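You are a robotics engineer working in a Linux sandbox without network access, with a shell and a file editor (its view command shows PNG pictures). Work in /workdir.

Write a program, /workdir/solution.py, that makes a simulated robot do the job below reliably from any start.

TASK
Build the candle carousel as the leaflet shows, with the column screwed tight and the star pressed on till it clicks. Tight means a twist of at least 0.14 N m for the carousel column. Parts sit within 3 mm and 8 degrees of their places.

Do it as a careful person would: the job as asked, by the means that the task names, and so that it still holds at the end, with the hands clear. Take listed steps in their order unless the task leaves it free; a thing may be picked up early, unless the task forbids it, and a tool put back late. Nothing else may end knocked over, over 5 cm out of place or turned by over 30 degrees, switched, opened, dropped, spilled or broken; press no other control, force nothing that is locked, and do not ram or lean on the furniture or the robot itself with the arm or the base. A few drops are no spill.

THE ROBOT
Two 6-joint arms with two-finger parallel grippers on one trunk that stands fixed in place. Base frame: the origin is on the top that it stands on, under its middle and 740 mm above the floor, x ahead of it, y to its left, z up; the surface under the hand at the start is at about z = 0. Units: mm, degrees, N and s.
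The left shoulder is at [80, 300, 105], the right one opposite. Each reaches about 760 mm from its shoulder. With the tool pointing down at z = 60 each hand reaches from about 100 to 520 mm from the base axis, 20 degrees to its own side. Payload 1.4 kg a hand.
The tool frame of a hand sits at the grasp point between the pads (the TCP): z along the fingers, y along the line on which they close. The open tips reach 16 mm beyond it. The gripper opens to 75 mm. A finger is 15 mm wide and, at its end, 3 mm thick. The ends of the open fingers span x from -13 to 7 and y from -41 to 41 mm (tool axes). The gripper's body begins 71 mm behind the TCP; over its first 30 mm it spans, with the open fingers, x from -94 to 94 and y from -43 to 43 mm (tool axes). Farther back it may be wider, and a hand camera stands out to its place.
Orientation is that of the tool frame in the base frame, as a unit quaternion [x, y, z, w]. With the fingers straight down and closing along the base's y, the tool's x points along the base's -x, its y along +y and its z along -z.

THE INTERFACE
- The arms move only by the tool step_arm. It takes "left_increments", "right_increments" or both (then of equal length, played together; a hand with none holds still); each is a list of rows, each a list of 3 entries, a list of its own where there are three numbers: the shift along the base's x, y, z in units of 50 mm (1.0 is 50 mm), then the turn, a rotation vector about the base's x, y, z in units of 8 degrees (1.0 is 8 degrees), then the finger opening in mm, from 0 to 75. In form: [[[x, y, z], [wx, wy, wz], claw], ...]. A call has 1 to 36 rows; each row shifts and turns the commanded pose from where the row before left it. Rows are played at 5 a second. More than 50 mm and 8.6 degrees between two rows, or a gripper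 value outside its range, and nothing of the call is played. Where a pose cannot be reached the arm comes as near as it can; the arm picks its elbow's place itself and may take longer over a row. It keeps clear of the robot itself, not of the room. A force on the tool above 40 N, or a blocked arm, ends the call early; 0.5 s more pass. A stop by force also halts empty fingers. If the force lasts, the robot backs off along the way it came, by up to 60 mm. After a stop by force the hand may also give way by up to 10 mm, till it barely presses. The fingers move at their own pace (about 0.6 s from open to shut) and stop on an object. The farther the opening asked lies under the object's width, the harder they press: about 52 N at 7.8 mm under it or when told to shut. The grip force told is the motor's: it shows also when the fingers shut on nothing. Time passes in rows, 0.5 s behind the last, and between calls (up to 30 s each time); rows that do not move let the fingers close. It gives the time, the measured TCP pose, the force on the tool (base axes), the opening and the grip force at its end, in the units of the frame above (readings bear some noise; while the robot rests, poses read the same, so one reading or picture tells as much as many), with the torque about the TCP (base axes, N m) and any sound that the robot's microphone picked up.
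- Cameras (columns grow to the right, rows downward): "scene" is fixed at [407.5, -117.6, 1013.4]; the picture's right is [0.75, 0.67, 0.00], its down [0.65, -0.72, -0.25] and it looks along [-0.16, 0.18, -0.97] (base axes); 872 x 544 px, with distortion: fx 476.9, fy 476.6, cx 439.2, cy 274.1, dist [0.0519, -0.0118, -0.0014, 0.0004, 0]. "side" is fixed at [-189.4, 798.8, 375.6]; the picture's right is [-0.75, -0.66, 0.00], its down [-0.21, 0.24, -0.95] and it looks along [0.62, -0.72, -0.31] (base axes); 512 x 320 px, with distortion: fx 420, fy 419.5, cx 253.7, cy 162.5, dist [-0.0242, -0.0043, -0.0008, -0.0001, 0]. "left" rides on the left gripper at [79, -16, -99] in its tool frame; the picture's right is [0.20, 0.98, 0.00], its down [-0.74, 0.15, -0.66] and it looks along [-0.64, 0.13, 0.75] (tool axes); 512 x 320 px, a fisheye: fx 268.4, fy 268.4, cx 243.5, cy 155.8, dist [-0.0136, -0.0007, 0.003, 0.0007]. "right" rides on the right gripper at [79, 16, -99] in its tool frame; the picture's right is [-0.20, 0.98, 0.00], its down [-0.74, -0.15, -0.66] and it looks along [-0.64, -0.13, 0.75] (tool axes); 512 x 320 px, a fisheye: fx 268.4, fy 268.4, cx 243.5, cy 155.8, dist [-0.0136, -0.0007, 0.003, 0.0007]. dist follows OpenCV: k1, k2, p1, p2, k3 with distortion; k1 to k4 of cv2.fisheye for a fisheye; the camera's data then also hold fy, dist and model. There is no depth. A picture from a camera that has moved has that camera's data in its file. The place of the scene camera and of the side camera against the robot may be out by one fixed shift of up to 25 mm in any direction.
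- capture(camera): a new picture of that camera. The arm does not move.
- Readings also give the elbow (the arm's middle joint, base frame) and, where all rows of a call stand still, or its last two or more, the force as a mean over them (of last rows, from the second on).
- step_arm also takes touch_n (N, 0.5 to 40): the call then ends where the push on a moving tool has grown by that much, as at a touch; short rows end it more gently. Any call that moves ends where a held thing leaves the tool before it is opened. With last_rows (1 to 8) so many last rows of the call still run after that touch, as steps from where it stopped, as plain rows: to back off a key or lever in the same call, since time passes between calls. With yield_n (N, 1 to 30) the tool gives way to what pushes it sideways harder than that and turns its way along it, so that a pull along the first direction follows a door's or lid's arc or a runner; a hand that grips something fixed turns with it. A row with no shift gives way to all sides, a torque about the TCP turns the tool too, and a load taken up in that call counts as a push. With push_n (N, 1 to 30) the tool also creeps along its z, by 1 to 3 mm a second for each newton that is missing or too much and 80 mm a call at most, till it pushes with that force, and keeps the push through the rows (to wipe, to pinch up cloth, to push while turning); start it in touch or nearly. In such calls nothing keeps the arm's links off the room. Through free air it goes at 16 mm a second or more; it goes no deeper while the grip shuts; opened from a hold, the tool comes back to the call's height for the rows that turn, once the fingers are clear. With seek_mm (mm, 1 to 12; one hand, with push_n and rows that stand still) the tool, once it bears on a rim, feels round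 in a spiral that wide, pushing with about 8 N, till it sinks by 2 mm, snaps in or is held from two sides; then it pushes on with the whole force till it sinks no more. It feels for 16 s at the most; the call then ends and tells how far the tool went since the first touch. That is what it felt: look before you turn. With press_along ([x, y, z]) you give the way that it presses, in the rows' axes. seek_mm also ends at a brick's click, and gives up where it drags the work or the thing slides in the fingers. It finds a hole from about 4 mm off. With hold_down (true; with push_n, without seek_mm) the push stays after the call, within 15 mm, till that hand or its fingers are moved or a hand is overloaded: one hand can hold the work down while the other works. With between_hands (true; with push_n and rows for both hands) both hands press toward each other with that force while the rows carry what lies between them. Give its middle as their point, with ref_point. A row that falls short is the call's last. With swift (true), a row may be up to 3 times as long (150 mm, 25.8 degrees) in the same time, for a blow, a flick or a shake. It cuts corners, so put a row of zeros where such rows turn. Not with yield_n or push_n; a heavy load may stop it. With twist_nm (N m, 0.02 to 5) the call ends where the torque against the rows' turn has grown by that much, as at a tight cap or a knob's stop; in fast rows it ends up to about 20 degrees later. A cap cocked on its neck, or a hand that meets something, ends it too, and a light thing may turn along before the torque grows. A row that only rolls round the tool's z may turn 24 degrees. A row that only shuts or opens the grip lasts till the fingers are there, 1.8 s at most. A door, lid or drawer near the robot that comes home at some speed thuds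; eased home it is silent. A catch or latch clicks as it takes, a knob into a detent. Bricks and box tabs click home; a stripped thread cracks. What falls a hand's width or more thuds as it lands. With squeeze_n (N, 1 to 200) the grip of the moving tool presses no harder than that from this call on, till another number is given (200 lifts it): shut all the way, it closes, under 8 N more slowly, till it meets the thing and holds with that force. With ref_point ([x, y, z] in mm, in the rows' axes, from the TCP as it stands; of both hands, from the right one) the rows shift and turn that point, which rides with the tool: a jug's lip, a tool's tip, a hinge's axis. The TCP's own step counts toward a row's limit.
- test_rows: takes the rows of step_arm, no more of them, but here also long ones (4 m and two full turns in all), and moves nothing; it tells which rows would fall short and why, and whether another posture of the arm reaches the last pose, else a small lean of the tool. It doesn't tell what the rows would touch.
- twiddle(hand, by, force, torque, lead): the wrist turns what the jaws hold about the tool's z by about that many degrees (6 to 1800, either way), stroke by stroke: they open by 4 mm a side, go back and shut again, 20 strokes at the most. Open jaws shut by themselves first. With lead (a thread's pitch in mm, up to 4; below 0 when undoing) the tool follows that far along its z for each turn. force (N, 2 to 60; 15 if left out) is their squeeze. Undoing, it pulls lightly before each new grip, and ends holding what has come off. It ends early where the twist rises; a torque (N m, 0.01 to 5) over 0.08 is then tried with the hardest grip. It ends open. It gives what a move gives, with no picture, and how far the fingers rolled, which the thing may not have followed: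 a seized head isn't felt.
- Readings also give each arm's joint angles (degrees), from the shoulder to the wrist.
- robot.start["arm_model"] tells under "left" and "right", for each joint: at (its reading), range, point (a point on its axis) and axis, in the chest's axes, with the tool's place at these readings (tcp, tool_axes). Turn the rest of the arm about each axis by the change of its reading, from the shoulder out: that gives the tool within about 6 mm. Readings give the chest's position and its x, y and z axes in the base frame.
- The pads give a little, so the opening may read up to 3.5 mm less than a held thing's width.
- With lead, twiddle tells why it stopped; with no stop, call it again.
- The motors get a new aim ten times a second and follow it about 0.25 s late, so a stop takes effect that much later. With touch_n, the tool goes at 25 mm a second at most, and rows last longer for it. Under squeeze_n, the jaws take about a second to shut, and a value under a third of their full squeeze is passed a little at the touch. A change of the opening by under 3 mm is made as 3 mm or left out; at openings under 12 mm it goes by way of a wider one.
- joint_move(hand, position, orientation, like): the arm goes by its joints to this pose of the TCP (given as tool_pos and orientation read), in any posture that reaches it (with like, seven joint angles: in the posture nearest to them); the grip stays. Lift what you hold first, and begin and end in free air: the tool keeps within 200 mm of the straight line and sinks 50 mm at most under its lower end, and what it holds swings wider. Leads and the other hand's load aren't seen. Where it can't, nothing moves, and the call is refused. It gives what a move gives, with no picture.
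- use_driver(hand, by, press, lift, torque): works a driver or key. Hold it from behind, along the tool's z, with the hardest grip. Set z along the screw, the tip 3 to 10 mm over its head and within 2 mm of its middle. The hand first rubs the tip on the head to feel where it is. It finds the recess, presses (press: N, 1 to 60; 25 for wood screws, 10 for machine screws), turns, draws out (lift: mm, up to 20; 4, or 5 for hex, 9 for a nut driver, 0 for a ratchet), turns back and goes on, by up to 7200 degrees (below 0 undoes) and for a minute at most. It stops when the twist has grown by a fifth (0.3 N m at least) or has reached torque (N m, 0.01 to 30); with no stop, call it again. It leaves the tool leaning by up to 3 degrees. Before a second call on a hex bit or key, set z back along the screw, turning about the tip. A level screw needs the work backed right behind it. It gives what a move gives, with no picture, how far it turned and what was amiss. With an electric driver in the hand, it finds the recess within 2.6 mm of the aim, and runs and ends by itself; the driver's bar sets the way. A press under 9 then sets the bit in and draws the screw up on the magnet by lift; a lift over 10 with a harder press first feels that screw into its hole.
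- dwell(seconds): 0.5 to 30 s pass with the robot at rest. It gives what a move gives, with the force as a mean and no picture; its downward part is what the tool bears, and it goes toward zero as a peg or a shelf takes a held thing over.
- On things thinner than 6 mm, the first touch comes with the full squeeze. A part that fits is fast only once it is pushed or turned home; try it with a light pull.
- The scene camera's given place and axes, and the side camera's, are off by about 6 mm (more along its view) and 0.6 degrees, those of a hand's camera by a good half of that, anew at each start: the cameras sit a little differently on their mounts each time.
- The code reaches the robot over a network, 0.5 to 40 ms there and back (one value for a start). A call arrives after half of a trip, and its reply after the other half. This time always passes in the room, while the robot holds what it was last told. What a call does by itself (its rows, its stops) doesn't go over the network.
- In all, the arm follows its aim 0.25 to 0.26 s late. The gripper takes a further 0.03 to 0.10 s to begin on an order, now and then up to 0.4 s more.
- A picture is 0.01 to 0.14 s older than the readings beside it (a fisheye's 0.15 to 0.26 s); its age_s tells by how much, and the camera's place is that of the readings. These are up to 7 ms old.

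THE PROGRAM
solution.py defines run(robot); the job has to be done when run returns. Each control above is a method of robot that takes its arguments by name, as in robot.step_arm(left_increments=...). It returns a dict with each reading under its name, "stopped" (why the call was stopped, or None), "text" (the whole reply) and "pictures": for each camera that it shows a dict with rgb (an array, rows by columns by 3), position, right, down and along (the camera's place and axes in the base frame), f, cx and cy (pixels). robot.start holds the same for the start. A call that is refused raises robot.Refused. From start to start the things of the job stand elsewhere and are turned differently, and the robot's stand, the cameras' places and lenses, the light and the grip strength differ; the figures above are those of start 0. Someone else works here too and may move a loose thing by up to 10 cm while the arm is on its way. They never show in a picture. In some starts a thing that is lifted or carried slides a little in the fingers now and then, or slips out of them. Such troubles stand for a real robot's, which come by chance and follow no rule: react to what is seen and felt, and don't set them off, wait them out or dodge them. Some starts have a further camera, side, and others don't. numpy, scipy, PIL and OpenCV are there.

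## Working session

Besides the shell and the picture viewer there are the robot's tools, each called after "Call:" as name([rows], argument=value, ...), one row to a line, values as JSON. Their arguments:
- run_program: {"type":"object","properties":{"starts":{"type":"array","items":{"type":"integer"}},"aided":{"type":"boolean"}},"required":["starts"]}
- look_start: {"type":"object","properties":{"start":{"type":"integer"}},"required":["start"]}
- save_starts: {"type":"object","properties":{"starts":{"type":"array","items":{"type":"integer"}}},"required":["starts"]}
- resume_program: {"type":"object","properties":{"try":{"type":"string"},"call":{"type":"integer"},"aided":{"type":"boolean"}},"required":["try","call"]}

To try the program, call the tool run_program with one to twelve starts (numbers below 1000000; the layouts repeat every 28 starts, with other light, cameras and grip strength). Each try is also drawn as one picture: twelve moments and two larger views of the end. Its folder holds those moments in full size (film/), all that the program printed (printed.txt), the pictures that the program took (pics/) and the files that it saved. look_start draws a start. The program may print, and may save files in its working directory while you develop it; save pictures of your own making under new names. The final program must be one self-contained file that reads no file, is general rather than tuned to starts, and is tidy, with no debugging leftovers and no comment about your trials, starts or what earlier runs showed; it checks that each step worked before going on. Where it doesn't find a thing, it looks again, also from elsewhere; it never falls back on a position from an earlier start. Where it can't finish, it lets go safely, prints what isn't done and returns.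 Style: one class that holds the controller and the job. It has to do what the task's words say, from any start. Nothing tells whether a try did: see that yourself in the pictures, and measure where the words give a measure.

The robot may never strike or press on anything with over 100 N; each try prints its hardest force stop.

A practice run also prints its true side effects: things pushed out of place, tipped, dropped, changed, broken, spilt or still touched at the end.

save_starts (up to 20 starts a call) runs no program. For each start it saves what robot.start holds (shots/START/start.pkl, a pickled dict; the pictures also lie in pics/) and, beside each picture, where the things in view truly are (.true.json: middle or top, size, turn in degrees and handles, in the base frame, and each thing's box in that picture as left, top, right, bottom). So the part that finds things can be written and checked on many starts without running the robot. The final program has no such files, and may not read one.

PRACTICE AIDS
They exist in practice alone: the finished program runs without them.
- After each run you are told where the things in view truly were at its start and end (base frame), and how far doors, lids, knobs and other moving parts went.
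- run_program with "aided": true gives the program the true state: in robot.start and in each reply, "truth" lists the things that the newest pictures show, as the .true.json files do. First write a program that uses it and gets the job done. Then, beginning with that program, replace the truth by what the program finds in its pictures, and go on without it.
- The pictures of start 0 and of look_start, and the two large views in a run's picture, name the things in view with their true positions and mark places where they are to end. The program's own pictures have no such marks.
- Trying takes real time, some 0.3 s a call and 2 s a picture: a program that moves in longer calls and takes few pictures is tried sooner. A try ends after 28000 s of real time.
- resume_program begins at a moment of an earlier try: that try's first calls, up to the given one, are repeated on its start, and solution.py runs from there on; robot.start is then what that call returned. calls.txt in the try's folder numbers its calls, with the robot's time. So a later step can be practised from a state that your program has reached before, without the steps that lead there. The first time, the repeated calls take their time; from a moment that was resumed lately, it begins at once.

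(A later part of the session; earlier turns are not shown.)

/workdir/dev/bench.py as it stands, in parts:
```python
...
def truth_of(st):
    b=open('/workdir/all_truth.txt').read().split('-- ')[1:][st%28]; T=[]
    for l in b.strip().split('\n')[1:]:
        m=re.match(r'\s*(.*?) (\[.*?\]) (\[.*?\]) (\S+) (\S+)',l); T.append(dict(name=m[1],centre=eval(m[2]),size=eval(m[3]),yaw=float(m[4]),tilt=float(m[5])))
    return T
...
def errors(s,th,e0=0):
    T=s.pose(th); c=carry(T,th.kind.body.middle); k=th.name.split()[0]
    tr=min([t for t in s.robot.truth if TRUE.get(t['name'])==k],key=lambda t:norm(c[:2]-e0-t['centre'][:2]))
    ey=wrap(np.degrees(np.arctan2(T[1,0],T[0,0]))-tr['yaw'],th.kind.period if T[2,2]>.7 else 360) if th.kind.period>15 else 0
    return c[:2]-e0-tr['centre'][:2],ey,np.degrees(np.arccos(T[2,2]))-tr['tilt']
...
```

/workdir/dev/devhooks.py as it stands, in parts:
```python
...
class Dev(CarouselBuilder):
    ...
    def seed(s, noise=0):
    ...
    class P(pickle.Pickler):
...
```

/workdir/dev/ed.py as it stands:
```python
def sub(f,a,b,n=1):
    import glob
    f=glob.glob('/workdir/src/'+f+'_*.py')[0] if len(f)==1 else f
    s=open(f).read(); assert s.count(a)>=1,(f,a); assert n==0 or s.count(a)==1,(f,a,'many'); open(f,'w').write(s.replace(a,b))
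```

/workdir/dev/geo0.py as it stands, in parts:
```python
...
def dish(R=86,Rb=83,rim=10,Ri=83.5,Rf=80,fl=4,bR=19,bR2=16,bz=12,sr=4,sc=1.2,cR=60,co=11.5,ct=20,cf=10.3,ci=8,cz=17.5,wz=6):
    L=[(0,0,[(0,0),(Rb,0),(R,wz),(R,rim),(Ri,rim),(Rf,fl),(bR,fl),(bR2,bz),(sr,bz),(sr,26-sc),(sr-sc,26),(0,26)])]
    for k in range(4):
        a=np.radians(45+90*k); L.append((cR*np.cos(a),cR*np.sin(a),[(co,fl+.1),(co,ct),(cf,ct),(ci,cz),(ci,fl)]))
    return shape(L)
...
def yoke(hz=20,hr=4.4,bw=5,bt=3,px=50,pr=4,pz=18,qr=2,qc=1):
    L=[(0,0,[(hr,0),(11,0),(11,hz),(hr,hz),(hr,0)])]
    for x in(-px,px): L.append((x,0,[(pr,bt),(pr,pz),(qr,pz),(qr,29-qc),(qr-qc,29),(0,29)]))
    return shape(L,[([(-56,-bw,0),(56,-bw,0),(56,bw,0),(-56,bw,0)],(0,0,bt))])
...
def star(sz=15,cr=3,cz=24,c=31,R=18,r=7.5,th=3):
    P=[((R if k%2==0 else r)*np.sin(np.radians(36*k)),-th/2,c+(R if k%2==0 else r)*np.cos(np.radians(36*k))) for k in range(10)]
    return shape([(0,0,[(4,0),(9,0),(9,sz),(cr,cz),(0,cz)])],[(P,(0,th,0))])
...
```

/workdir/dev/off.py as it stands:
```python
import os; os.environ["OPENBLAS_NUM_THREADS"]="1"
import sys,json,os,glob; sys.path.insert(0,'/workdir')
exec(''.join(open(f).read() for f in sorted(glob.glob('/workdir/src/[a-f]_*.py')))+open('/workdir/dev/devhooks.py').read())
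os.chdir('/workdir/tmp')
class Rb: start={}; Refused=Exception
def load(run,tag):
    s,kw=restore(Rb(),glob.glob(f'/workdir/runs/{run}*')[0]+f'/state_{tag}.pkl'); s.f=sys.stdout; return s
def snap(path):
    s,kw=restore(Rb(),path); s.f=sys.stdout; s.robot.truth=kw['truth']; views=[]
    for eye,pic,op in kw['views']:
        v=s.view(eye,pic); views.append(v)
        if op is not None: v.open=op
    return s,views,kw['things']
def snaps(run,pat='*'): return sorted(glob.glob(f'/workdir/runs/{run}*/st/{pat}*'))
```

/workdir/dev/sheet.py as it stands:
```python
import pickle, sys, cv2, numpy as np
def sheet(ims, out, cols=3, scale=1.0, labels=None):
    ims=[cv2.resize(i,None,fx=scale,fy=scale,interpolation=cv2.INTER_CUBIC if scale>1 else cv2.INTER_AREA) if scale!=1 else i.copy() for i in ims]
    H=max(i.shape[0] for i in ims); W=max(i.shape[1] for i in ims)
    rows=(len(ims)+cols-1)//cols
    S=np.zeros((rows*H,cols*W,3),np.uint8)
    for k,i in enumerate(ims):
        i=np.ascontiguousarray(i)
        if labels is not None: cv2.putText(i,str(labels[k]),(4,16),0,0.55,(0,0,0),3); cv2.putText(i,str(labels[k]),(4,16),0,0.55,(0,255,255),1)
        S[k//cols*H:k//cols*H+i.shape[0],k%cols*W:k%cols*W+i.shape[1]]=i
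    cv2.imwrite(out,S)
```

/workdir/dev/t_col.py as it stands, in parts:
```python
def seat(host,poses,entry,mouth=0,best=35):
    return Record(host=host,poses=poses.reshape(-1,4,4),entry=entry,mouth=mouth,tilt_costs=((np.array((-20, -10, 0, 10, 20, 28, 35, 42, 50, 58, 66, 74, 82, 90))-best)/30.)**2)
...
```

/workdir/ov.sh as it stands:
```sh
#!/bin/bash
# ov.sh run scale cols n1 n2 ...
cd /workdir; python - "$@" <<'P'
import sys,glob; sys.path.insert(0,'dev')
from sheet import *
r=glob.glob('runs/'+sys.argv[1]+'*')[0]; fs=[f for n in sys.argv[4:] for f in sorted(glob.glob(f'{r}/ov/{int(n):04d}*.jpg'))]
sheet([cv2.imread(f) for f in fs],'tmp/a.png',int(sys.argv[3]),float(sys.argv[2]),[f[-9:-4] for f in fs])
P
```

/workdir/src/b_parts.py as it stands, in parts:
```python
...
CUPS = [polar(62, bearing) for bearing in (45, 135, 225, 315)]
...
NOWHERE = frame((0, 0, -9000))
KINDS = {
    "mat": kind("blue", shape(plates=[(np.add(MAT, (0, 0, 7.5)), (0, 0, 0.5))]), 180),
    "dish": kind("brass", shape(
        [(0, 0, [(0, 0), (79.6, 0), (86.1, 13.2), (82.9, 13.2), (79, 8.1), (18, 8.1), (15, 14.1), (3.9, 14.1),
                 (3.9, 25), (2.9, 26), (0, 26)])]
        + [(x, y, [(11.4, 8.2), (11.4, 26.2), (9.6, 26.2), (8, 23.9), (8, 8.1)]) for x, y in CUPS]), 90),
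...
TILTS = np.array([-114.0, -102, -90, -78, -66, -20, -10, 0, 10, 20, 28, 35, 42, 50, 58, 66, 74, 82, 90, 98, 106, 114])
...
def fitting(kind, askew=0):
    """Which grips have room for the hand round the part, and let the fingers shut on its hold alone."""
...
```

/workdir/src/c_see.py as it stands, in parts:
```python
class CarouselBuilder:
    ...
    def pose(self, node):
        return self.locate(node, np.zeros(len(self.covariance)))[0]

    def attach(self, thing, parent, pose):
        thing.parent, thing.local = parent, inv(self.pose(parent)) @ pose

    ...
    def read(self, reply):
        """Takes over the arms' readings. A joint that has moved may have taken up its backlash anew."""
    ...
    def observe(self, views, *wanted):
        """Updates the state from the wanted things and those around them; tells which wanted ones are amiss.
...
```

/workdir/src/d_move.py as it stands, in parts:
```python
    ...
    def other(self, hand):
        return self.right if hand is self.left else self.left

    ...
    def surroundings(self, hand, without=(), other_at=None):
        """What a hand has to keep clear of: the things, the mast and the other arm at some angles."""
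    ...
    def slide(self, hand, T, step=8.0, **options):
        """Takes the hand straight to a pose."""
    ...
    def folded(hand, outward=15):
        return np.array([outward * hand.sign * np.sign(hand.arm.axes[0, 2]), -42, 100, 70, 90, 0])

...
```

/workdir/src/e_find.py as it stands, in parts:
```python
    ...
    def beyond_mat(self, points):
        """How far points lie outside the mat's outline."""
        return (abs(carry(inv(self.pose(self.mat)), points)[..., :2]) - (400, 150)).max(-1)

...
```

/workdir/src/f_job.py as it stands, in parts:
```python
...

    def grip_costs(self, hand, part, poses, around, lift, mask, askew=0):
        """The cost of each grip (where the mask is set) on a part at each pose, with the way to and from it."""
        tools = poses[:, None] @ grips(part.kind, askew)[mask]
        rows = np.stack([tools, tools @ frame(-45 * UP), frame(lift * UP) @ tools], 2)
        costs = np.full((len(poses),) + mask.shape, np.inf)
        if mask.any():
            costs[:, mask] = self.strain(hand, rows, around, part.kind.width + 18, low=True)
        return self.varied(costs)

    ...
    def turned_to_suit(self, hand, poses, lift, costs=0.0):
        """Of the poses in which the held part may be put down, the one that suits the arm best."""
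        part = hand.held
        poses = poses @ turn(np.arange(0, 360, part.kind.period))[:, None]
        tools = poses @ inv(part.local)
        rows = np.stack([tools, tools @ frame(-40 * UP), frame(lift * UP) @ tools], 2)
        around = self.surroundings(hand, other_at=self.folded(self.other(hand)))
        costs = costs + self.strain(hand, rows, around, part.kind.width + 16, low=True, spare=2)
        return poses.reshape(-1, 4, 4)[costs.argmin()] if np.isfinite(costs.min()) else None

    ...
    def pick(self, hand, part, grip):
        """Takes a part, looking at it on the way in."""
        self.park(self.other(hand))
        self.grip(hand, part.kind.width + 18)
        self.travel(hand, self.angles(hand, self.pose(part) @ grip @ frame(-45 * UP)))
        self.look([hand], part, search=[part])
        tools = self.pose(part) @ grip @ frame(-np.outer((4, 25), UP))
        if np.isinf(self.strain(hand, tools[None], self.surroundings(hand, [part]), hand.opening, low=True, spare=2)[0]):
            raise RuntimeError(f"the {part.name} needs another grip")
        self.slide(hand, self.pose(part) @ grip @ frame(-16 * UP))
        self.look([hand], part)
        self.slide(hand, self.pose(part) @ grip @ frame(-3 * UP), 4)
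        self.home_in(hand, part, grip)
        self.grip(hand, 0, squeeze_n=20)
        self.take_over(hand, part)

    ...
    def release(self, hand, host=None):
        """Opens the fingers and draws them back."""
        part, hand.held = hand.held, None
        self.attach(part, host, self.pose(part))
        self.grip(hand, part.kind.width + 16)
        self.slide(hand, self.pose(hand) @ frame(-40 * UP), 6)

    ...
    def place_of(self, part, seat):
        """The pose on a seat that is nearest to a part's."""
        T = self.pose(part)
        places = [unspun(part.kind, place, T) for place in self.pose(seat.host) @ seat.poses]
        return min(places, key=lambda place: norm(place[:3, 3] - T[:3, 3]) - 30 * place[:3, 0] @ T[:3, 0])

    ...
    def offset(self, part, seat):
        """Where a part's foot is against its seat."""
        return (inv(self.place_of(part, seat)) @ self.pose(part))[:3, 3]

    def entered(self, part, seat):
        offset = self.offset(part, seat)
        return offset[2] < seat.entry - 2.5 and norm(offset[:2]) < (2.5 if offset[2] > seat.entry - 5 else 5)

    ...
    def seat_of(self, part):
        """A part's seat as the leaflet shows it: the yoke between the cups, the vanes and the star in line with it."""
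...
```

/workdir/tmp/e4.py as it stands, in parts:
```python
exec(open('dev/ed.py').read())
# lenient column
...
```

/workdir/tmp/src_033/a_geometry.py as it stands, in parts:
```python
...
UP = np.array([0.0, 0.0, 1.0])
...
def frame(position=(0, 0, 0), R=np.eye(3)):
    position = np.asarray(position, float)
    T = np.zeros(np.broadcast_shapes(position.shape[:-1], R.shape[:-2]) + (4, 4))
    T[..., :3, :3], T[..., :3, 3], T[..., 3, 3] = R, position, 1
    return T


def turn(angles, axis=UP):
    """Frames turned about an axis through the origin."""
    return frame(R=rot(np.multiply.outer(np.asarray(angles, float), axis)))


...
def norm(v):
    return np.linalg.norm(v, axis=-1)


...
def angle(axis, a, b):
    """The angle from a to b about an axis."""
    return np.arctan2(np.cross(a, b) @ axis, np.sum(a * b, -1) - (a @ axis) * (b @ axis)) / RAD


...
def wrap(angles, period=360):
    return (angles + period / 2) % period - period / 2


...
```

```bash
cd /workdir && ./ov.sh 035_start8 0.5 3 90 96 101 122 124 132; ls runs/035_start8/ov | head -60 | tr '\n' ' '
```

```text
0006l.jpg 0012r.jpg 0021s.jpg 0024l.jpg 0027r.jpg 0029r.jpg 0032l.jpg 0034l.jpg 0036l.jpg 0038l.jpg 0041r.jpg 0043r.jpg 0045r.jpg 0047r.jpg 0049r.jpg 0051r.jpg 0054l.jpg 0063s.jpg 0066r.jpg 0068r.jpg 0072l.jpg 0074l.jpg 0082l.jpg 0085l.jpg 0087l.jpg 0089l.jpg 0090r.jpg 0096r.jpg 0098r.jpg 0101l.jpg 0111s.jpg 0114r.jpg 0117l.jpg 0120l.jpg 0122l.jpg 0124l.jpg 0127r.jpg 0129r.jpg 0132l.jpg 0134l.jpg 0137r.jpg 0139r.jpg 0142l.jpg 0144l.jpg 0147r.jpg 0149r.jpg 0152l.jpg 0154l.jpg 0157r.jpg 0159r.jpg 0162l.jpg 0172s.jpg 0175r.jpg 0178l.jpg 0182l.jpg 0184l.jpg 0186l.jpg 0189r.jpg 0191r.jpg 0194l.jpg 
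```

View /workdir/tmp/a.png

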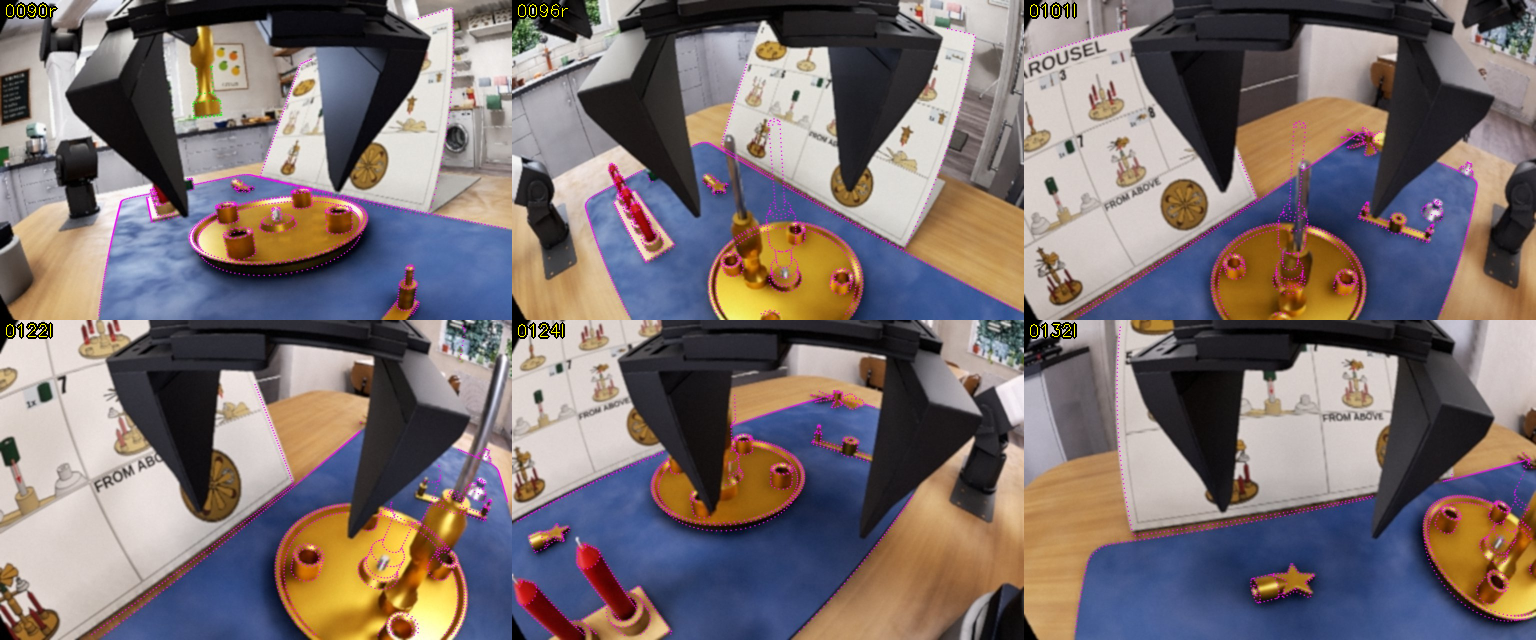

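```bash
cd /workdir && for r in runs/02[3-9]* runs/03*; do n=$(grep -c "left the tool\|has slipped" $r/log.txt 2>/dev/null); [ "$n" != "0" ] && [ -n "$n" ] && { echo "== $r"; grep -B12 "!!.*\(left the tool\|has slipped\)" $r/log.txt | grep "> \|!!\|grip " | cut -c1-130 | tail -6; }; done; ls -d runs/02[3-9]* runs/03* | wc -l
```

```text
== runs/023_start32
== runs/032_start0
 385   148    !! RuntimeError('the left hand was held up: stopped in row 6 (left hand): the held thing left the tool; the commande
 390   157   > pick left hand yoke
 403   158    trim [-0.1 -1.3 -2.8  0.  -0.2 -0.1] -> [ 0.  -0.4 -1.  -0.1  0.1 -0.1] 6
 405   158    grip yoke gap 21.2 pad in part [ 0.2 -0.4 14.3]
 405   158   > lift left hand
 406   158    !! RuntimeError('the left hand was held up: stopped in row 8 (left hand): the held thing left the tool; the commande
== runs/032_start11
  43    72   > pick right hand column
  51    73    trim [ 2.7  1.1 -1.9  0.  -0.1 -0.1] -> [-0.8 -0.3 -0.3 -0.   0.3  0.1] 2
  53    74    grip column gap 25.6 pad in part [ 0.7  0.4 79.2]
  53    74   > lift right hand
  54    74    !! RuntimeError('the right hand was held up: stopped in row 9 (right hand): the held thing left the tool; the comman
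== runs/035_start8
  81    64    trim [ 0.7 -1.4 -2.6  0.   0.   0. ] -> [ 0.4  0.4  0.5  0.3  0.3 -0. ] 6
  83    64    grip column gap 25.7 pad in part [-0.3  0.3 76.9]
  83    64   > lift left hand
  85    64   > come_over left hand
  91    66    !! RuntimeError('the left hand was held up: stopped in row 8 (left hand): the held thing left the tool; the commande
44
```

```bash
cd /workdir && grep -n "star\|!!" runs/035_start7/log.txt | tail -32 | cut -c1-190; ls runs/035_start7/*.pkl; ls runs/035_start7/st | tail -12; cat tmp/y4.py
```

```text
512: 660   177   > find star
513: 661   177    look star:0.69/120 candle:0.33/11 collar:0.27/7 sur 1
514: 661   177   !! RuntimeError('no grip brings the star to its place') 
516: 661   177  > mount star
517: 661   177   > find star
518: 663   178    look star:0.72/122 collar:0.33/7 column:0.36/20 sur 2
519: 663   178   !! RuntimeError('no grip brings the star to its place') 
521: 663   178  > mount star
522: 663   178   > find star
523: 665   178    look star:0.71/120 collar:0.26/7 sur 1
524: 665   178   !! RuntimeError('no grip brings the star to its place') 
526: 665   178  > mount star
527: 665   178   > find star
528: 667   178    look star:0.70/150 candle 3:0.21/6 collar:0.32/8 bell 2:0.35/11 sur 1
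529: 667   179   !! RuntimeError('no grip brings the star to its place') 
531: 667   179  > mount star
532: 667   179   > find star
533: 669   179    look star:0.69/124 dish:0.36/13 collar:0.32/7 column:0.32/15 sur 1
534: 669   179   !! RuntimeError('no grip brings the star to its place') 
536: 669   179  > mount star
537: 669   179   > find star
538: 671   179    look star:0.71/145 collar:0.26/7 sur 1
539: 671   179   !! RuntimeError('no grip brings the star to its place') 
541: 671   179  > mount star
542: 671   179   > find star
543: 673   180    look star:0.65/121 candle:0.37/12 collar:0.31/7 sur 0
544: 673   180   !! RuntimeError('no grip brings the star to its place') 
545: 673   180  CHECKPOINT star_9 call 673
548: 676   181   look dish:0.59/467 star:0.70/89 wheel:0.49/197 collar:0.41/9 bell 2:0.70/65 bell:0.67/81 yoke:0.59/86 candle 4:0.63/50 candle 3:0.71/42 candle 2:0.75/41 candle:0.75/20 colum
551: 679   182   look dish:0.64/457 star:0.68/79 wheel:0.59/203 collar:0.41/10 bell 2:0.50/45 bell:0.73/82 yoke:0.66/84 candle 4:0.79/41 candle 2:0.67/51 candle:0.76/42 column:0.50/98 sur 10
553: 679   182  CHECKPOINT star_9 call 679
556: 681   182  END [('star', 'is not fast')]
runs/035_start7/state_bell2_0.pkl
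runs/035_start7/state_bell_0.pkl
runs/035_start7/state_candle2_0.pkl
runs/035_start7/state_candle3_0.pkl
runs/035_start7/state_candle4_0.pkl
runs/035_start7/state_candle_0.pkl
runs/035_start7/state_collar_0.pkl
runs/035_start7/state_column_0.pkl
runs/035_start7/state_star_0.pkl
runs/035_start7/state_star_9.pkl
runs/035_start7/state_wheel_0.pkl
runs/035_start7/state_yoke_0.pkl
0660_0_observe_star.pkl
0661_0_observe_star.pkl
0663_0_observe_star.pkl
0665_0_observe_star.pkl
0667_0_observe_star.pkl
0669_0_observe_star.pkl
0671_0_observe_star.pkl
0673_0_observe_star.pkl
0676_0_observe_column.pkl
0676_0_recover_yoke.pkl
0679_0_observe_column.pkl
0679_0_recover_yoke.pkl
exec(open('/workdir/dev/off.py').read())
s,views,_=snap(snaps('035_start7','0660*observe*')[0]); part=s.star; part.kind=KINDS['star by its faces']; s.observe(views,part); seat=part.seat=s.seat_of(part)
print(s.pose(part).round(1)); P=s.place_of(part,seat); print(P.round(2))
for hand in s.hands:
  print(hand.side,hand.errors[0].round(1),len(hand.refused))
  around=s.surroundings(hand,[part],s.folded(s.other(hand)))
  m=fitting(part.kind); tools=P@grips(part.kind)
  rows=np.stack([tools,tools@frame(-45*UP),tools],2); q=s.angles(hand,rows); sl=s.slack(hand,q)
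  for i,j in zip(*np.nonzero(m&(sl[...,0]>-6))):
    print(' tilt',TILTS[i],'az',j*15,'slack',sl[i,j,:2].round(1),'room',s.clearance(hand,q[i,j,:2],around,24).round(1),q[i,j,0].round(),q[i,j,1].round())
```

```bash
cd /workdir && cat > tmp/z1.py <<'E'
exec(open('/workdir/dev/off.py').read())
s,views,_=snap(snaps('035_start7','0660*observe*')[0]); part=s.star; part.kind=KINDS['star by its faces']; s.observe(views,part); seat=part.seat=s.seat_of(part)
print(s.pose(part).round(2)); P=s.place_of(part,seat); print(P.round(2)); print(s.entered(part,seat), s.offset(part,seat))
fit=fitting(part.kind); print([(TILTS[i],list(np.nonzero(fit[i])[0]*15)) for i in range(len(TILTS)) if fit[i].any()])
for hand in s.hands:
  around=s.surroundings(hand,[part],s.folded(s.other(hand)))
  s.troubles=[]
  for name,T in (('here',s.pose(part)),('seat',P)):
    c=s.grip_costs(hand,part,T[None],around,0,fit)[0]
    print(hand.side,name,[(TILTS[i],j*15,c[i,j].round(1)) for i,j in zip(*np.nonzero(np.isfinite(c)))])
print(seat.tilt_costs)
E
python tmp/z1.py; python tmp/y4.py | tail -30; sed -n 470,512p runs/035_start7/log.txt | cut -c1-200
```

```text
 660     1  look star:0.70/120 candle:0.33/11 collar:0.26/7 sur 2
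[[  1.     0.06  -0.01 278.4 ]
 [ -0.06   1.    -0.01 -49.41]
 [  0.01   0.01   1.   192.3 ]
 [  0.     0.     0.     1.  ]]
[[  1.     0.02  -0.   278.1 ]
 [ -0.02   1.    -0.   -49.35]
 [  0.     0.     1.   190.67]
 [  0.     0.     0.     1.  ]]
True [ 0.3  -0.06  1.63]
[(np.float64(-90.0), [np.int64(0), np.int64(180)]), (np.float64(-78.0), [np.int64(0), np.int64(180)]), (np.float64(-66.0), [np.int64(0), np.int64(180)]), (np.float64(-20.0), [np.int64(0), np.int64(180)]), (np.float64(-10.0), [np.int64(0), np.int64(180)]), (np.float64(0.0), [np.int64(0), np.int64(180)]), (np.float64(10.0), [np.int64(0), np.int64(180)]), (np.float64(20.0), [np.int64(0), np.int64(180)]), (np.float64(28.0), [np.int64(0), np.int64(180)]), (np.float64(35.0), [np.int64(0), np.int64(180)]), (np.float64(42.0), [np.int64(0), np.int64(180)]), (np.float64(50.0), [np.int64(0), np.int64(180)]), (np.float64(58.0), [np.int64(0), np.int64(180)]), (np.float64(66.0), [np.int64(0), np.int64(180)]), (np.float64(74.0), [np.int64(0), np.int64(180)]), (np.float64(82.0), [np.int64(0), np.int64(180)]), (np.float64(90.0), [np.int64(0), np.int64(180)]), (np.float64(98.0), [np.int64(0), np.int64(180)]), (np.float64(106.0), [np.int64(0), np.int64(180)]), (np.float64(114.0), [np.int64(0), np.int64(180)])]
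left here [(np.float64(58.0), np.int64(0), np.float64(5.8))]
left seat []
right here []
right seat [(np.float64(58.0), np.int64(0), np.float64(2.7))]
[ inf  inf  inf  inf  inf  inf  inf  inf  inf  inf  inf 0.14 0.03 0.   0.08 0.26 0.55  inf  inf  inf  inf  inf]
 [ -0.02   1.    -0.   -49.35]
 [  0.     0.     1.   190.67]
 [  0.     0.     0.     1.  ]]
left [-0.4  0.3  0.3  3.3 -0.2 -0.4] 1
 tilt -78.0 az 180 slack [-0.4 10.9] room [ -7.6 -47.9] [  84.   11.  110.   27.  165. -118.] [ 92.  16.  98.  61. 167. -89.]
 tilt -66.0 az 180 slack [10.7 13.7] room [ -7.  -42.5] [  84.   12.   98.   49.  154. -107.] [ 90.  15.  89.  69. 155. -92.]
 tilt -20.0 az 180 slack [ -4.2 -92.1] room [19.9 77.4] [  71.   24.   54.   90.  108. -111.] [  73.   33.  -90.  108.  108. -109.]
 tilt 35.0 az 0 slack [ -3.1 -92.1] room [20.1 71.1] [ 66.  27.  45.  87. 121.  61.] [ 70.  39. -90. 108. 121.  65.]
 tilt 42.0 az 0 slack [  3.4 -11.8] room [20.1 41.7] [ 69.  22.  56.  79. 128.  62.] [ 73.  27.  39.  94. 129.  67.]
 tilt 50.0 az 0 slack [11.1 -3.1] room [20.1 22.3] [ 72.  17.  65.  72. 136.  62.] [ 77.  20.  53.  86. 137.  69.]
 tilt 58.0 az 0 slack [18.9  3.6] room [20.   3.6] [ 75.  14.  74.  64. 144.  62.] [ 81.  16.  64.  79. 146.  72.]
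 tilt 66.0 az 0 slack [26.   9.4] room [ 19.8 -11.9] [ 78.  11.  83.  55. 152.  61.] [ 84.  14.  73.  73. 154.  74.]
 tilt 74.0 az 0 slack [18.1 15. ] room [ 11.9 -24.4] [ 80.   8.  92.  43. 160.  56.] [ 87.  12.  81.  68. 163.  76.]
 tilt 82.0 az 0 slack [10.8  6.9] room [  0.9 -33.6] [ 82.   5. 103.  21. 167.  44.] [ 89.  11.  89.  61. 171.  77.]
 tilt 90.0 az 0 slack [ 6.1 -1.1] room [ -3.4 -44.1] [ 83.   4. 120. -31. 172.   8.] [ 91.   6. 105.  27. 179.  54.]
right [ 0.3  0.  -0.6  3.  -0.3 -2.4] 0
 tilt -78.0 az 180 slack [ 1.1 10.5] room [  2.8 -46.3] [  81.   -9.  131.   26.  166. -117.] [ 91.   1. 117.  71. 168. -74.]
 tilt -66.0 az 180 slack [12.8 10.3] room [  7.2 -39.9] [  81.   -7.  119.   49.  155. -105.] [ 90.  -3. 110.  73. 156. -84.]
 tilt -20.0 az 180 slack [ 2.6 -9.3] room [19.7 62.5] [  65.    2.   83.   84.  108. -112.] [  67.    5.   69.   96.  108. -109.]
 tilt -10.0 az 180 slack [ -3.3 -16.1] room [19.4 62.5] [  60.    7.   74.   91.   99. -116.] [  61.   12.   56.  104.   99. -115.]
 tilt 20.0 az 0 slack [ -1.3 -15.8] room [19.7 62.3] [ 51.  13.  63.  88. 106.  54.] [ 53.  19.  44. 103. 106.  56.]
 tilt 28.0 az 0 slack [ 3.7 -9.3] room [19.9 61.7] [ 55.   8.  71.  82. 113.  56.] [ 58.  11.  56.  94. 114.  59.]
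 tilt 35.0 az 0 slack [ 7.7 -5.1] room [20.  55.1] [ 58.   3.  78.  76. 120.  57.] [ 63.   6.  65.  89. 121.  62.]
 tilt 42.0 az 0 slack [11.9 -1.1] room [20.1 46.4] [ 62.  -0.  84.  71. 127.  59.] [ 67.   2.  73.  84. 129.  65.]
 tilt 50.0 az 0 slack [17.9  3.6] room [20.1 39.5] [ 66.  -4.  91.  65. 135.  60.] [ 72.  -2.  82.  79. 137.  69.]
 tilt 58.0 az 0 slack [24.5  7.4] room [19.9 23.4] [ 69.  -7.  98.  59. 143.  60.] [ 77.  -5.  89.  76. 146.  73.]
 tilt 66.0 az 0 slack [26.3 10.3] room [19.8  0.7] [ 73. -10. 105.  51. 152.  59.] [ 82.  -6.  96.  73. 155.  77.]
 tilt 74.0 az 0 slack [18.1 12. ] room [ 19.5 -17.9] [ 76. -13. 113.  39. 160.  54.] [ 86.  -7. 102.  71. 164.  82.]
 tilt 82.0 az 0 slack [10.7  5.9] room [ 18.  -32.1] [ 78. -16. 124.  18. 167.  42.] [ 88.  -5. 107.  73. 172.  92.]
 tilt 90.0 az 0 slack [  6.2 -56.1] room [ 13.2 -38.3] [ 80. -17. 140. -35. 172.   5.] [ 90.  14. 108. 136. 179. 174.]
 596   171    recover star True [0.58 0.58 0.59 0.57] 154 moved [-1.1 -0.5 -1.9] [-1.   0.7 -1.4]
 596   171    look star:0.59/155 sur 4
 598   171    look star:0.61/175 sur 6
 602   171    trim [ 1.6  0.7 -1.7 -0.1 -0.1  0.4] -> [ 0.2 -0.1  0.5 -0.4 -0.   0.1] 3
 603   171    look star:0.52/192 sur 1
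 604   171    grip star gap 17.4 pad in part [ 0.  -0.3  1.6]
 604   171   > lift left hand
 606   172    look star:0.42/100 dish:0.30/8 sur 2
 606   172   > come_over left hand
 608   172    look star:0.63/95 sur 0
 611   172    look dish:0.53/22 column:0.55/48 star:0.66/181 candle 3:0.30/8 collar:0.29/7 bell 2:0.22/7 sur 1
 612   172   > enter left hand
 614   173    recover star True [0.64 0.64 0.62 0.62] 183 moved [-0.2 -0.6 -0.2] [ 0.3  0.1 -0.5]
 614   173    look column:0.57/48 star:0.64/192 candle 3:0.27/8 sur 5
 614   173    offset [-8.  -4.8 19.4] rot [ 1.   0.3 -1.6] F [ 0.4 -1.1  0.3] [('star', [284.0, -55.0, 237.0], -5.0, 1)]
 617   173    trim [ 6.5  9.3 -3.  -1.2 -0.8  0.6] -> [ 0.3  0.5  0.4 -0.2  0.   1. ] 3
 619   174    look column:0.55/42 star:0.60/149 candle 3:0.27/8 sur 2
 619   174    offset [-0.5  1.5 12. ] rot [-0.6 -0.8 -2.4] F [ 1.7 -0.6 -0.3] [('star', [291.0, -49.0, 230.0], -6.0, 1)]
 629   174    trim [-1.2 -1.2  0.5 -0.2  0.1  0.9] -> [ 0.1 -0.6 -0.2 -0.  -0.1  1. ] 10
 631   174    look column:0.57/44 star:0.63/163 candle 3:0.26/8 sur 2
 631   174    offset [-2.1  1.1 14. ] rot [-1.1 -0.6 -2.7] F [ 1.5  0.3 -0.5] [('star', [289.0, -49.0, 232.0], -6.0, 1)]
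 641   174    trim [ 0.4 -0.5 -0.2  0.1 -0.   1.1] -> [-0.8  0.2  0.1  0.  -0.3  0.9] 10
 643   175    look column:0.59/41 star:0.62/148 candle 3:0.27/8 sur 1
 643   175    offset [-0.6  0.8 12.7] rot [-0.8 -0.3 -2.4] F [-0.4 -0.4 -0.7] [('star', [291.0, -49.0, 231.0], -6.0, 0)]
 644   175    trim [-1.3 -0.2  0.3 -0.  -0.3  0.9] -> [-0.1 -0.1 -0.1  0.1  0.   1.1] 1
 646   175    look column:0.57/43 star:0.63/159 candle 3:0.26/8 sur 1
 646   175    offset [-1.8  0.6 13.9] rot [-1.2 -0.8 -2.9] F [ 0.7 -0.8  0.1] [('star', [290.0, -49.0, 232.0], -6.0, 1)]
 646   175    trim [ 0.2 -0.  -0.1  0.2  0.1  1.2] ->  0
 649   176    look column:0.47/28 star:0.63/109 candle 3:0.30/8 sur 3
 649   176    offset [-0.2 -1.  -0.3] rot [-0.1  0.2 -3.1] F [-0.9  1.   0. ] [('star', [291.0, -51.0, 218.0], -6.0, 1)]
 649   176   > lower left hand
 652   176    look column:0.55/28 star:0.71/107 candle 3:0.31/8 sur 2
 652   176    offset [-0.2 -0.2 -0.2] rot [ 0.4 -0.4 -0.1] F [-1.8  0.9 -0.9] [('star', [291.0, -51.0, 218.0], -3.0, 1)]
 652   176   > release left hand column
 656   176   look column:0.52/29 star:0.71/209 candle 3:0.31/8 sur 3
 656   176   offset [ 0.3  0.  -1.8] rot [ 0.7 -0.7 -2.4] F  [('star', [291.0, -51.0, 216.0], -5.0, 0)]
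 656   176  > mount star
 656   176   > find star
 660   177    look star:0.70/120 candle:0.33/11 collar:0.26/7 sur 2
 660   177   !! RuntimeError('no grip brings the star to its place') 
 660   177  > back_off
 660   177  > mount star
 660   177   > find star
```

```bash
cd /workdir && cat dev/plans.py; cat dev/fake.py | head -60; cat dev/t_all.py; cat mk.sh final.sh
```

```text
exec(open('/workdir/dev/bench.py').read().split("def scene_case")[0])
def one(st):
    start=pickle.load(open(f'/workdir/shots/{st}/start.pkl','rb')); start['truth']=truth_of(st)
    s=Dev(Record(start=start,Refused=Exception)); s.f=open('/dev/null','w'); s.seed(); out=[]
    for h in s.hands: h.q=s.folded(h)
    s.candles.sort(key=lambda c:s.pose(c)[1,3])
    for p in [s.column,*s.candles,s.yoke,*s.bells,s.collar,s.wheel,s.star,s.star]:
        if p is s.star and p.parent: p.kind=KINDS['star by its faces']
        seat=p.seat=s.seat_of(p); t=p.name[:3]+':'
        try:
            s.troubles=[]
            for _ in range(4):
                try: h,g,stop=s.plan(p,seat)
                except RuntimeError: s.troubles=[None]; t+='!'; h,g,stop=s.plan(p,seat)
                t+=f"{h.side[0]}{round(np.degrees(np.arccos(-g[2,2]))*np.sign(-g[2,0]))}"+(f"~{np.degrees(np.arcsin(g[2,1])):.0f}" if abs(g[2,1])>.01 else '')+('>' if stop is not None else '')
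                if stop is None: break
                s.attach(p,None,stop)
            if s.cost>7: t+=f'({s.cost:.0f})'
        except RuntimeError as e: t+='FAIL'
        s.attach(p,seat.host,s.pose(seat.host)@seat.poses[int(os.environ.get('BAR',0))*(p is s.yoke)])
        if p is s.column: p.local=frame(14.3*UP)
        out.append(t)
    return f'{st} '+' '.join(out)
import inspect
src=open('/workdir/src/f_job.py').read(); i=src.index('    def plan('); j=src.index('    def stops(')
exec('class X:\n'+src[i:j].replace('        if np.isinf(costs.min()):','        self.cost=costs.min()\n        if np.isinf(costs.min()):')); CarouselBuilder.plan=X.plan
if __name__=='__main__':
    from multiprocessing import Pool
    with Pool(2) as p:
        for r in p.imap(one,[int(a) for a in sys.argv[1:]] or range(28)): print(r,flush=True)
import glob,sys,json,pickle,os,time
os.environ['OPENBLAS_NUM_THREADS']='1'
for f in sorted(glob.glob('/workdir/src/[a-f]_*.py'))[:0]: pass
src=''.join(open(f).read() for f in sorted(glob.glob('/workdir/src/[a-f]_*.py')))+open('/workdir/dev/devhooks.py').read()
open(f'/workdir/tmp/all{os.getpid()}.py','w').write(src); os.replace(f'/workdir/tmp/all{os.getpid()}.py','/workdir/tmp/all.py'); exec(compile(src,'/workdir/tmp/all.py','exec'))
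import re
def start_of(st):
    d=pickle.load(open(f'/workdir/shots/{st}/start.pkl','rb'))
    b=open('/workdir/all_truth.txt').read().split('-- ')[1:][st]; T=[]
    for l in b.strip().split('\n')[1:]:
        m=re.match(r'\s*(.*?) (\[.*?\]) (\[.*?\]) (\S+) (\S+)',l); T.append(dict(name=m[1],centre=eval(m[2]),size=eval(m[3]),yaw=float(m[4]),tilt=float(m[5])))
    d['truth']=T; return d
class Fake(Dev):
    def __init__(s,st,quiet=False):
        os.chdir('/workdir/tmp'); super().__init__(Record(start=start_of(st),Refused=Exception)); s.notes=[]
        if not quiet: s.f=sys.stdout
    def follow(s,hand,path,extra=0,free=True,**k):
        hand.q=np.array(path[-1]); hand.loads=loads(hand.arm,hand.q); hand.gap=hand.opening if hand.opening else hand.gap; s.robot.n+=1
    def grip(s,hand,opening,**k): hand.opening=opening; hand.gap=opening if opening else s.w
    def look(s,hands,*w): s.w=w[-1].kind.width if w and w[-1].kind.width else getattr(s,'w',8)
    def trim(s,hand,goal,*a,**k):
        m=abs(goal-hand.q).max()>.2; s.follow(hand,[goal]); return m
    def offset(s,part,seat): return CarouselBuilder.offset(s,part,seat)
    def check_hold(s,h): pass
def run(robot):
    s=Dev(robot); s.run()
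    s.log('END',[(t.name,s.fault(t)) for t in s.things if t.kind.hold and s.fault(t)])
#!/bin/bash
cd /workdir; cat src/[a-f]_*.py dev/devhooks.py dev/$1.py > solution.py; python -m py_compile solution.py
#!/bin/bash
cd /workdir; cat src/[a-f]_*.py > solution.py; python -m py_compile solution.py
```

```bash
cd /workdir && python - <<'E'
exec(open('dev/ed.py').read())
sub('f','''        rows = np.stack([tools, tools @ frame(-45 * UP), frame(lift * UP) @ tools], 2)
        costs = np.full''','''        rows = np.stack([tools, tools @ self.drawn_back(), frame(lift * UP) @ tools], 2)
        costs = np.full''')
sub('f','''    def grip_costs(self''','''    def drawn_back(self):
        """The step from a grip to where the hand comes from and goes to; a shorter one will do after a trouble."""
        return frame(-UP * (30 if self.troubles else 45))

    def grip_costs(self''')
sub('f','''tools @ frame(-40 * UP), frame(lift * UP) @ tools], 2)''','''tools @ self.drawn_back(), frame(lift * UP) @ tools], 2)''')
sub('f','''self.pose(part) @ grip @ frame(-45 * UP)))''','''self.pose(part) @ grip @ self.drawn_back()))''')
sub('f','''self.slide(hand, self.pose(hand) @ frame(-40 * UP), 6)''','''self.slide(hand, self.pose(hand) @ self.drawn_back() @ frame(3 * UP), 6)''')
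E
cat > tmp/z2.py <<'E'
exec(open('/workdir/dev/bench.py').read().split("def scene_case")[0])
def one(k):
    st=k%28; rng=np.random.default_rng(k)
    start=pickle.load(open(f'/workdir/shots/{st}/start.pkl','rb')); start['truth']=truth_of(st)
    s=Dev(Record(start=start,Refused=Exception)); s.f=open('/dev/null','w'); s.seed()
    for h in s.hands: h.q=s.folded(h); h.errors[0]=rng.normal(size=6)*np.repeat((1.4,2.8),3)*.8
    for _ in range(100):
        d=rng.normal(size=2); d*=rng.uniform(0,100)/norm(d); T=frame((*d,0))@s.pose(s.dish)@turn(rng.uniform(0,90))
        if s.beyond_mat(T[:3,3])<-60: break
    s.dish.local=T
    s.attach(s.column,s.dish,T@frame(14.3*UP))
    for c,(x,y) in zip(s.candles,CUPS): s.attach(c,s.dish,T@frame((x,y,8)))
    def give(p,tr):
        s.troubles=tr; s.varied=lambda c:c; seat=p.seat=s.seat_of(p); r=[]
        for h in s.hands:
            around=s.surroundings(h,[p],s.folded(s.other(h)))
            c=s.grip_costs(h,p,s.pose(seat.host)@seat.poses,around,seat.above*(p.kind is not KINDS['star by its faces']),fitting(p.kind))+seat.tilt_costs[:,None]
            r.append(c.min((1,2)))
        return np.array(r)
    out=f'{k:3d} {T[0,3]:4.0f} {T[1,3]:4.0f}'
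    f=lambda a:' '.join('  -' if np.isinf(v) else f'{v:3.0f}' for v in np.ravel(a))
    for bar in (0,1):
        for p in [s.yoke,*s.bells,s.collar,s.wheel,s.star]: s.attach(p,None,NOWHERE)
        y=give(s.yoke,[])[:,bar]; s.attach(s.yoke,s.column,s.pose(s.column)@s.yoke.seat.poses[bar])
        b=give(s.bells[0],[])
        for p,P in zip(s.bells,s.bells[0].seat.poses): s.attach(p,s.yoke,s.pose(s.yoke)@P)
        for p in (s.collar,s.wheel): p.seat=s.seat_of(p); s.attach(p,s.column,s.pose(s.column)@p.seat.poses[0])
        s.star.kind=KINDS['star by its faces']
        ang=[abs(wrap(angle(UP,s.pose(s.yoke)[:3,0],T[:3,3]-h.arm.points[0]),180)) for h in s.hands]
        out+=f' | ang {f(ang)} yoke {f(y)} bell {f(b.min(0))} star {f(give(s.star,[]))} /{f(give(s.star,[None]))}'
    return out
from multiprocessing import Pool
with Pool(2) as p:
    for r in p.imap(one,range(56)): print(r,flush=True)
E
time python tmp/z2.py
```

```text
  0  290   84 | ang  87   9 yoke   2   1 bell   1   0 star   -   0 /  -   0 | ang   3  81 yoke   2   1 bell   0   1 star   0   - /  0   -
  1  334    1 | ang  88   7 yoke   1   1 bell   0   1 star   -   0 /  -   0 | ang   2  83 yoke   1   1 bell   0   0 star   0   - /  0   -
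  2  324   61 | ang  81   3 yoke   1   1 bell   1   0 star   -   0 /  -   0 | ang   9  87 yoke   1   1 bell   1   1 star   0   - /  0   -
  3  253 -133 | ang  56  17 yoke   1   2 bell   1   1 star   3   1 /  3   1 | ang  34  73 yoke   1   2 bell   1   0 star   1   - /  1   -
  4  382   85 | ang  67  17 yoke   1   1 bell   1   0 star   -   0 /  -   0 | ang  23  73 yoke   1   1 bell   1   0 star   0   - /  0   -
  5  265  190 | ang  46  49 yoke   2   1 bell   1   1 star   -   - /  -   6 | ang  44  41 yoke   2   1 bell   1   1 star   -   1 /  -   1
  6  278   10 | ang  71  37 yoke   2   1 bell   1   0 star   -   1 /  -   1 | ang  19  53 yoke   2   1 bell   0   0 star   1   3 /  0   2
  7  296 -100 | ang  71   9 yoke   1   2 bell   1   1 star   -   0 /  -   0 | ang  19  81 yoke   1   2 bell   1   0 star   0   - /  0   -
  8  351   43 | ang  66  25 yoke   1   1 bell   1   0 star   -   0 /  -   0 | ang  24  65 yoke   1   1 bell   1   1 star   0   - /  0   -
  9  288  248 | ang  83   3 yoke   2   1 bell   1   1 star   -   0 /  -   0 | ang   7  87 yoke   2   1 bell   1   1 star   0   - /  0   -
 10  241  -30 | ang  55  62 yoke   1   2 bell   1   1 star   -   - /  4   - | ang  35  28 yoke   1   2 bell   1   1 star   1   1 /  1   1
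 11  358   87 | ang  85   4 yoke   1   1 bell   1   0 star   -   0 /  -   0 | ang   5  86 yoke   1   1 bell   0   1 star   0   - /  0   -
 12  285   95 | ang  84  18 yoke   2   1 bell   1   0 star   -   0 /  -   0 | ang   6  72 yoke   2   1 bell   0   1 star   0   - /  0   -
 13  313  177 | ang  63  25 yoke   2   1 bell   1   1 star   -   1 /  -   1 | ang  27  65 yoke   2   1 bell   1   1 star   1   - /  1   -
 14  343   79 | ang  87   1 yoke   1   1 bell   0   1 star   -   0 /  -   0 | ang   3  89 yoke   1   1 bell   1   1 star   0   - /  0   -
 15  363  136 | ang  49  34 yoke   2   1 bell   1   0 star   2   1 /  2   1 | ang  41  56 yoke   2   1 bell   1   1 star   1   3 /  1   3
 16  329  165 | ang  49  45 yoke   2   1 bell   1   1 star   -   2 /  3   1 | ang  41  45 yoke   2   1 bell   1   1 star   2   2 /  1   2
 17  337    2 | ang  82   4 yoke   1   1 bell   1   0 star   -   0 /  -   0 | ang   8  86 yoke   1   1 bell   1   0 star   0   - /  0   -
 18  421    9 | ang  79   0 yoke   1   1 bell   0   1 star   -   0 /  -   0 | ang  11  90 yoke   1   1 bell   1   0 star   0   - /  0   -
 19  382  120 | ang  85  13 yoke   1   1 bell   1   0 star   -   0 /  -   0 | ang   5  77 yoke   1   1 bell   0   1 star   0   - /  0   -
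 20  325  118 | ang  67  21 yoke   2   1 bell   0   1 star   -   0 /  -   0 | ang  23  69 yoke   2   1 bell   1   1 star   1   - /  1   -
 21  277  -58 | ang  58  15 yoke   1   2 bell   0   0 star   4   0 /  3   0 | ang  32  75 yoke   1   2 bell   1   0 star   1   - /  1   -
 22  360  108 | ang  76  18 yoke   2   1 bell   1   1 star   -   0 /  -   0 | ang  14  72 yoke   2   1 bell   1   0 star   0   - /  0   -
 23  327   30 | ang  80  16 yoke   1   1 bell   1   0 star   -   0 /  -   0 | ang  10  74 yoke   1   1 bell   1   1 star   0   - /  0   -
 24  399   77 | ang  73  26 yoke   1   1 bell   1   1 star   -   1 /  -   1 | ang  17  64 yoke   1   1 bell   0   1 star   0   - /  0   -
 25  304  146 | ang  81  13 yoke   2   1 bell   1   0 star   -   0 /  -   0 | ang   9  77 yoke   2   1 bell   1   1 star   0   - /  0   -
 26  333  119 | ang  70  21 yoke   2   1 bell   0   1 star   -   0 /  -   0 | ang  20  69 yoke   2   1 bell   1   0 star   1   - /  1   -
 27  284   31 | ang  72   2 yoke   1   1 bell   1   0 star   -   0 /  -   0 | ang  18  88 yoke   1   1 bell   1   1 star   0   - /  0   -
 28  366   17 | ang  86   3 yoke   1   1 bell   1   0 star   -   0 /  -   0 | ang   4  87 yoke   1   1 bell   1   0 star   0   - /  0   -
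 29  326  -43 | ang  69  27 yoke   1   1 bell   1   1 star   -   1 /  -   1 | ang  21  63 yoke   1   1 bell   0   1 star   0   - /  0   -
 30  387  110 | ang  81  18 yoke   1   1 bell   1   0 star   -   0 /  -   0 | ang   9  72 yoke   1   1 bell   1   0 star   0   - /  0   -
 31  253  -34 | ang  49  17 yoke   1   2 bell   1   1 star   2   1 /  2   1 | ang  41  73 yoke   1   2 bell   1   1 star   1   - /  1   -
 32  370   10 | ang  87   5 yoke   1   1 bell   1   0 star   -   0 /  -   0 | ang   3  85 yoke   1   1 bell   1   0 star   0   - /  0   -
 33  312  112 | ang  48  47 yoke   2   1 bell   0   1 star   3   2 /  2   2 | ang  42  43 yoke   2   1 bell   1   0 star   2   1 /  1   1
 34  268  -78 | ang  60  48 yoke   1   2 bell   1   1 star   -   3 /  -   2 | ang  30  42 yoke   1   2 bell   0   1 star   1   2 /  1   2
 35  294  -50 | ang  59  44 yoke   1   2 bell   1   1 star   -   2 /  3   2 | ang  31  46 yoke   1   2 bell   1   0 star   1   2 /  1   2
 36  302  -48 | ang  67  34 yoke   1   2 bell   1   1 star   -   1 /  -   1 | ang  23  56 yoke   1   2 bell   0   1 star   1   - /  1   3
 37  361  151 | ang  46  51 yoke   2   1 bell   1   1 star   2   2 /  2   2 | ang  44  39 yoke   2   1 bell   1   1 star   2   1 /  1   1
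 38  294  -45 | ang  88  11 yoke   1   2 bell   0   0 star   -   0 /  -   0 | ang   2  79 yoke   1   2 bell   1   0 star   0   - /  0   -
 39  329   73 | ang  62  33 yoke   1   1 bell   1   0 star   -   1 /  -   1 | ang  28  57 yoke   1   1 bell   1   1 star   1   3 /  1   3
 40  345   66 | ang  59  32 yoke   1   1 bell   1   0 star   -   1 /  -   1 | ang  31  58 yoke   1   1 bell   0   0 star   1   3 /  1   3
 41  391   69 | ang  57  40 yoke   1   1 bell   0   1 star   4   1 /  3   1 | ang  33  50 yoke   1   1 bell   1   0 star   1   2 /  1   2
 42  341   83 | ang  67  24 yoke   1   1 bell   1   1 star   -   0 /  -   0 | ang  23  66 yoke   1   1 bell   0   1 star   0   - /  0   -
 43  300   85 | ang  48  32 yoke   2   1 bell   0   1 star   2   1 /  2   1 | ang  42  58 yoke   2   1 bell   1   1 star   2   5 /  2   3
 44  273  124 | ang  49  28 yoke   2   1 bell   1   1 star   -   1 /  -   1 | ang  41  62 yoke   2   1 bell   1   1 star   3   - /  2   -
 45  340    5 | ang  57  37 yoke   1   1 bell   1   0 star   4   1 /  3   1 | ang  33  53 yoke   1   1 bell   0   0 star   1   2 /  1   2
 46  339    7 | ang  59  35 yoke   1   1 bell   0   1 star   5   1 /  4   1 | ang  31  55 yoke   1   1 bell   0   0 star   1   3 /  1   2
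 47  367  241 | ang  60  11 yoke   2   1 bell   1   1 star   -   0 /  -   0 | ang  30  79 yoke   2   1 bell   1   1 star   1   - /  1   -
 48  310  122 | ang  73  22 yoke   2   1 bell   0   1 star   -   0 /  -   0 | ang  17  68 yoke   2   1 bell   0   1 star   0   - /  0   -
 49  425   38 | ang  87   8 yoke   1   1 bell   1   1 star   -   0 /  -   0 | ang   3  82 yoke   1   1 bell   1   0 star   0   - /  0   -
 50  329  100 | ang  55  32 yoke   2   1 bell   1   0 star   -   1 /  4   1 | ang  35  58 yoke   2   1 bell   1   1 star   1   3 /  1   3
 51  339   40 | ang  48  39 yoke   1   1 bell   0   1 star   2   1 /  2   1 | ang  42  51 yoke   1   1 bell   1   0 star   1   2 /  1   2
 52  419   43 | ang  69  32 yoke   1   1 bell   1   0 star   -   1 /  -   1 | ang  21  58 yoke   1   1 bell   0   1 star   0   3 /  0   3
 53  308  152 | ang  79   9 yoke   2   1 bell   1   0 star   -   0 /  -   0 | ang  11  81 yoke   2   1 bell   1   1 star   0   - /  0   -
 54  286   42 | ang  84   9 yoke   2   1 bell   0   0 star   -   0 /  -   0 | ang   6  81 yoke   2   1 bell   0   0 star   0   - /  0   -
 55  311   25 | ang  71  29 yoke   1   1 bell   1   0 star   -   1 /  -   1 | ang  19  61 yoke   1   1 bell   0   0 star   0   - /  0   5
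real	0m40.274s
user	1m14.890s
sys	0m2.769s
```

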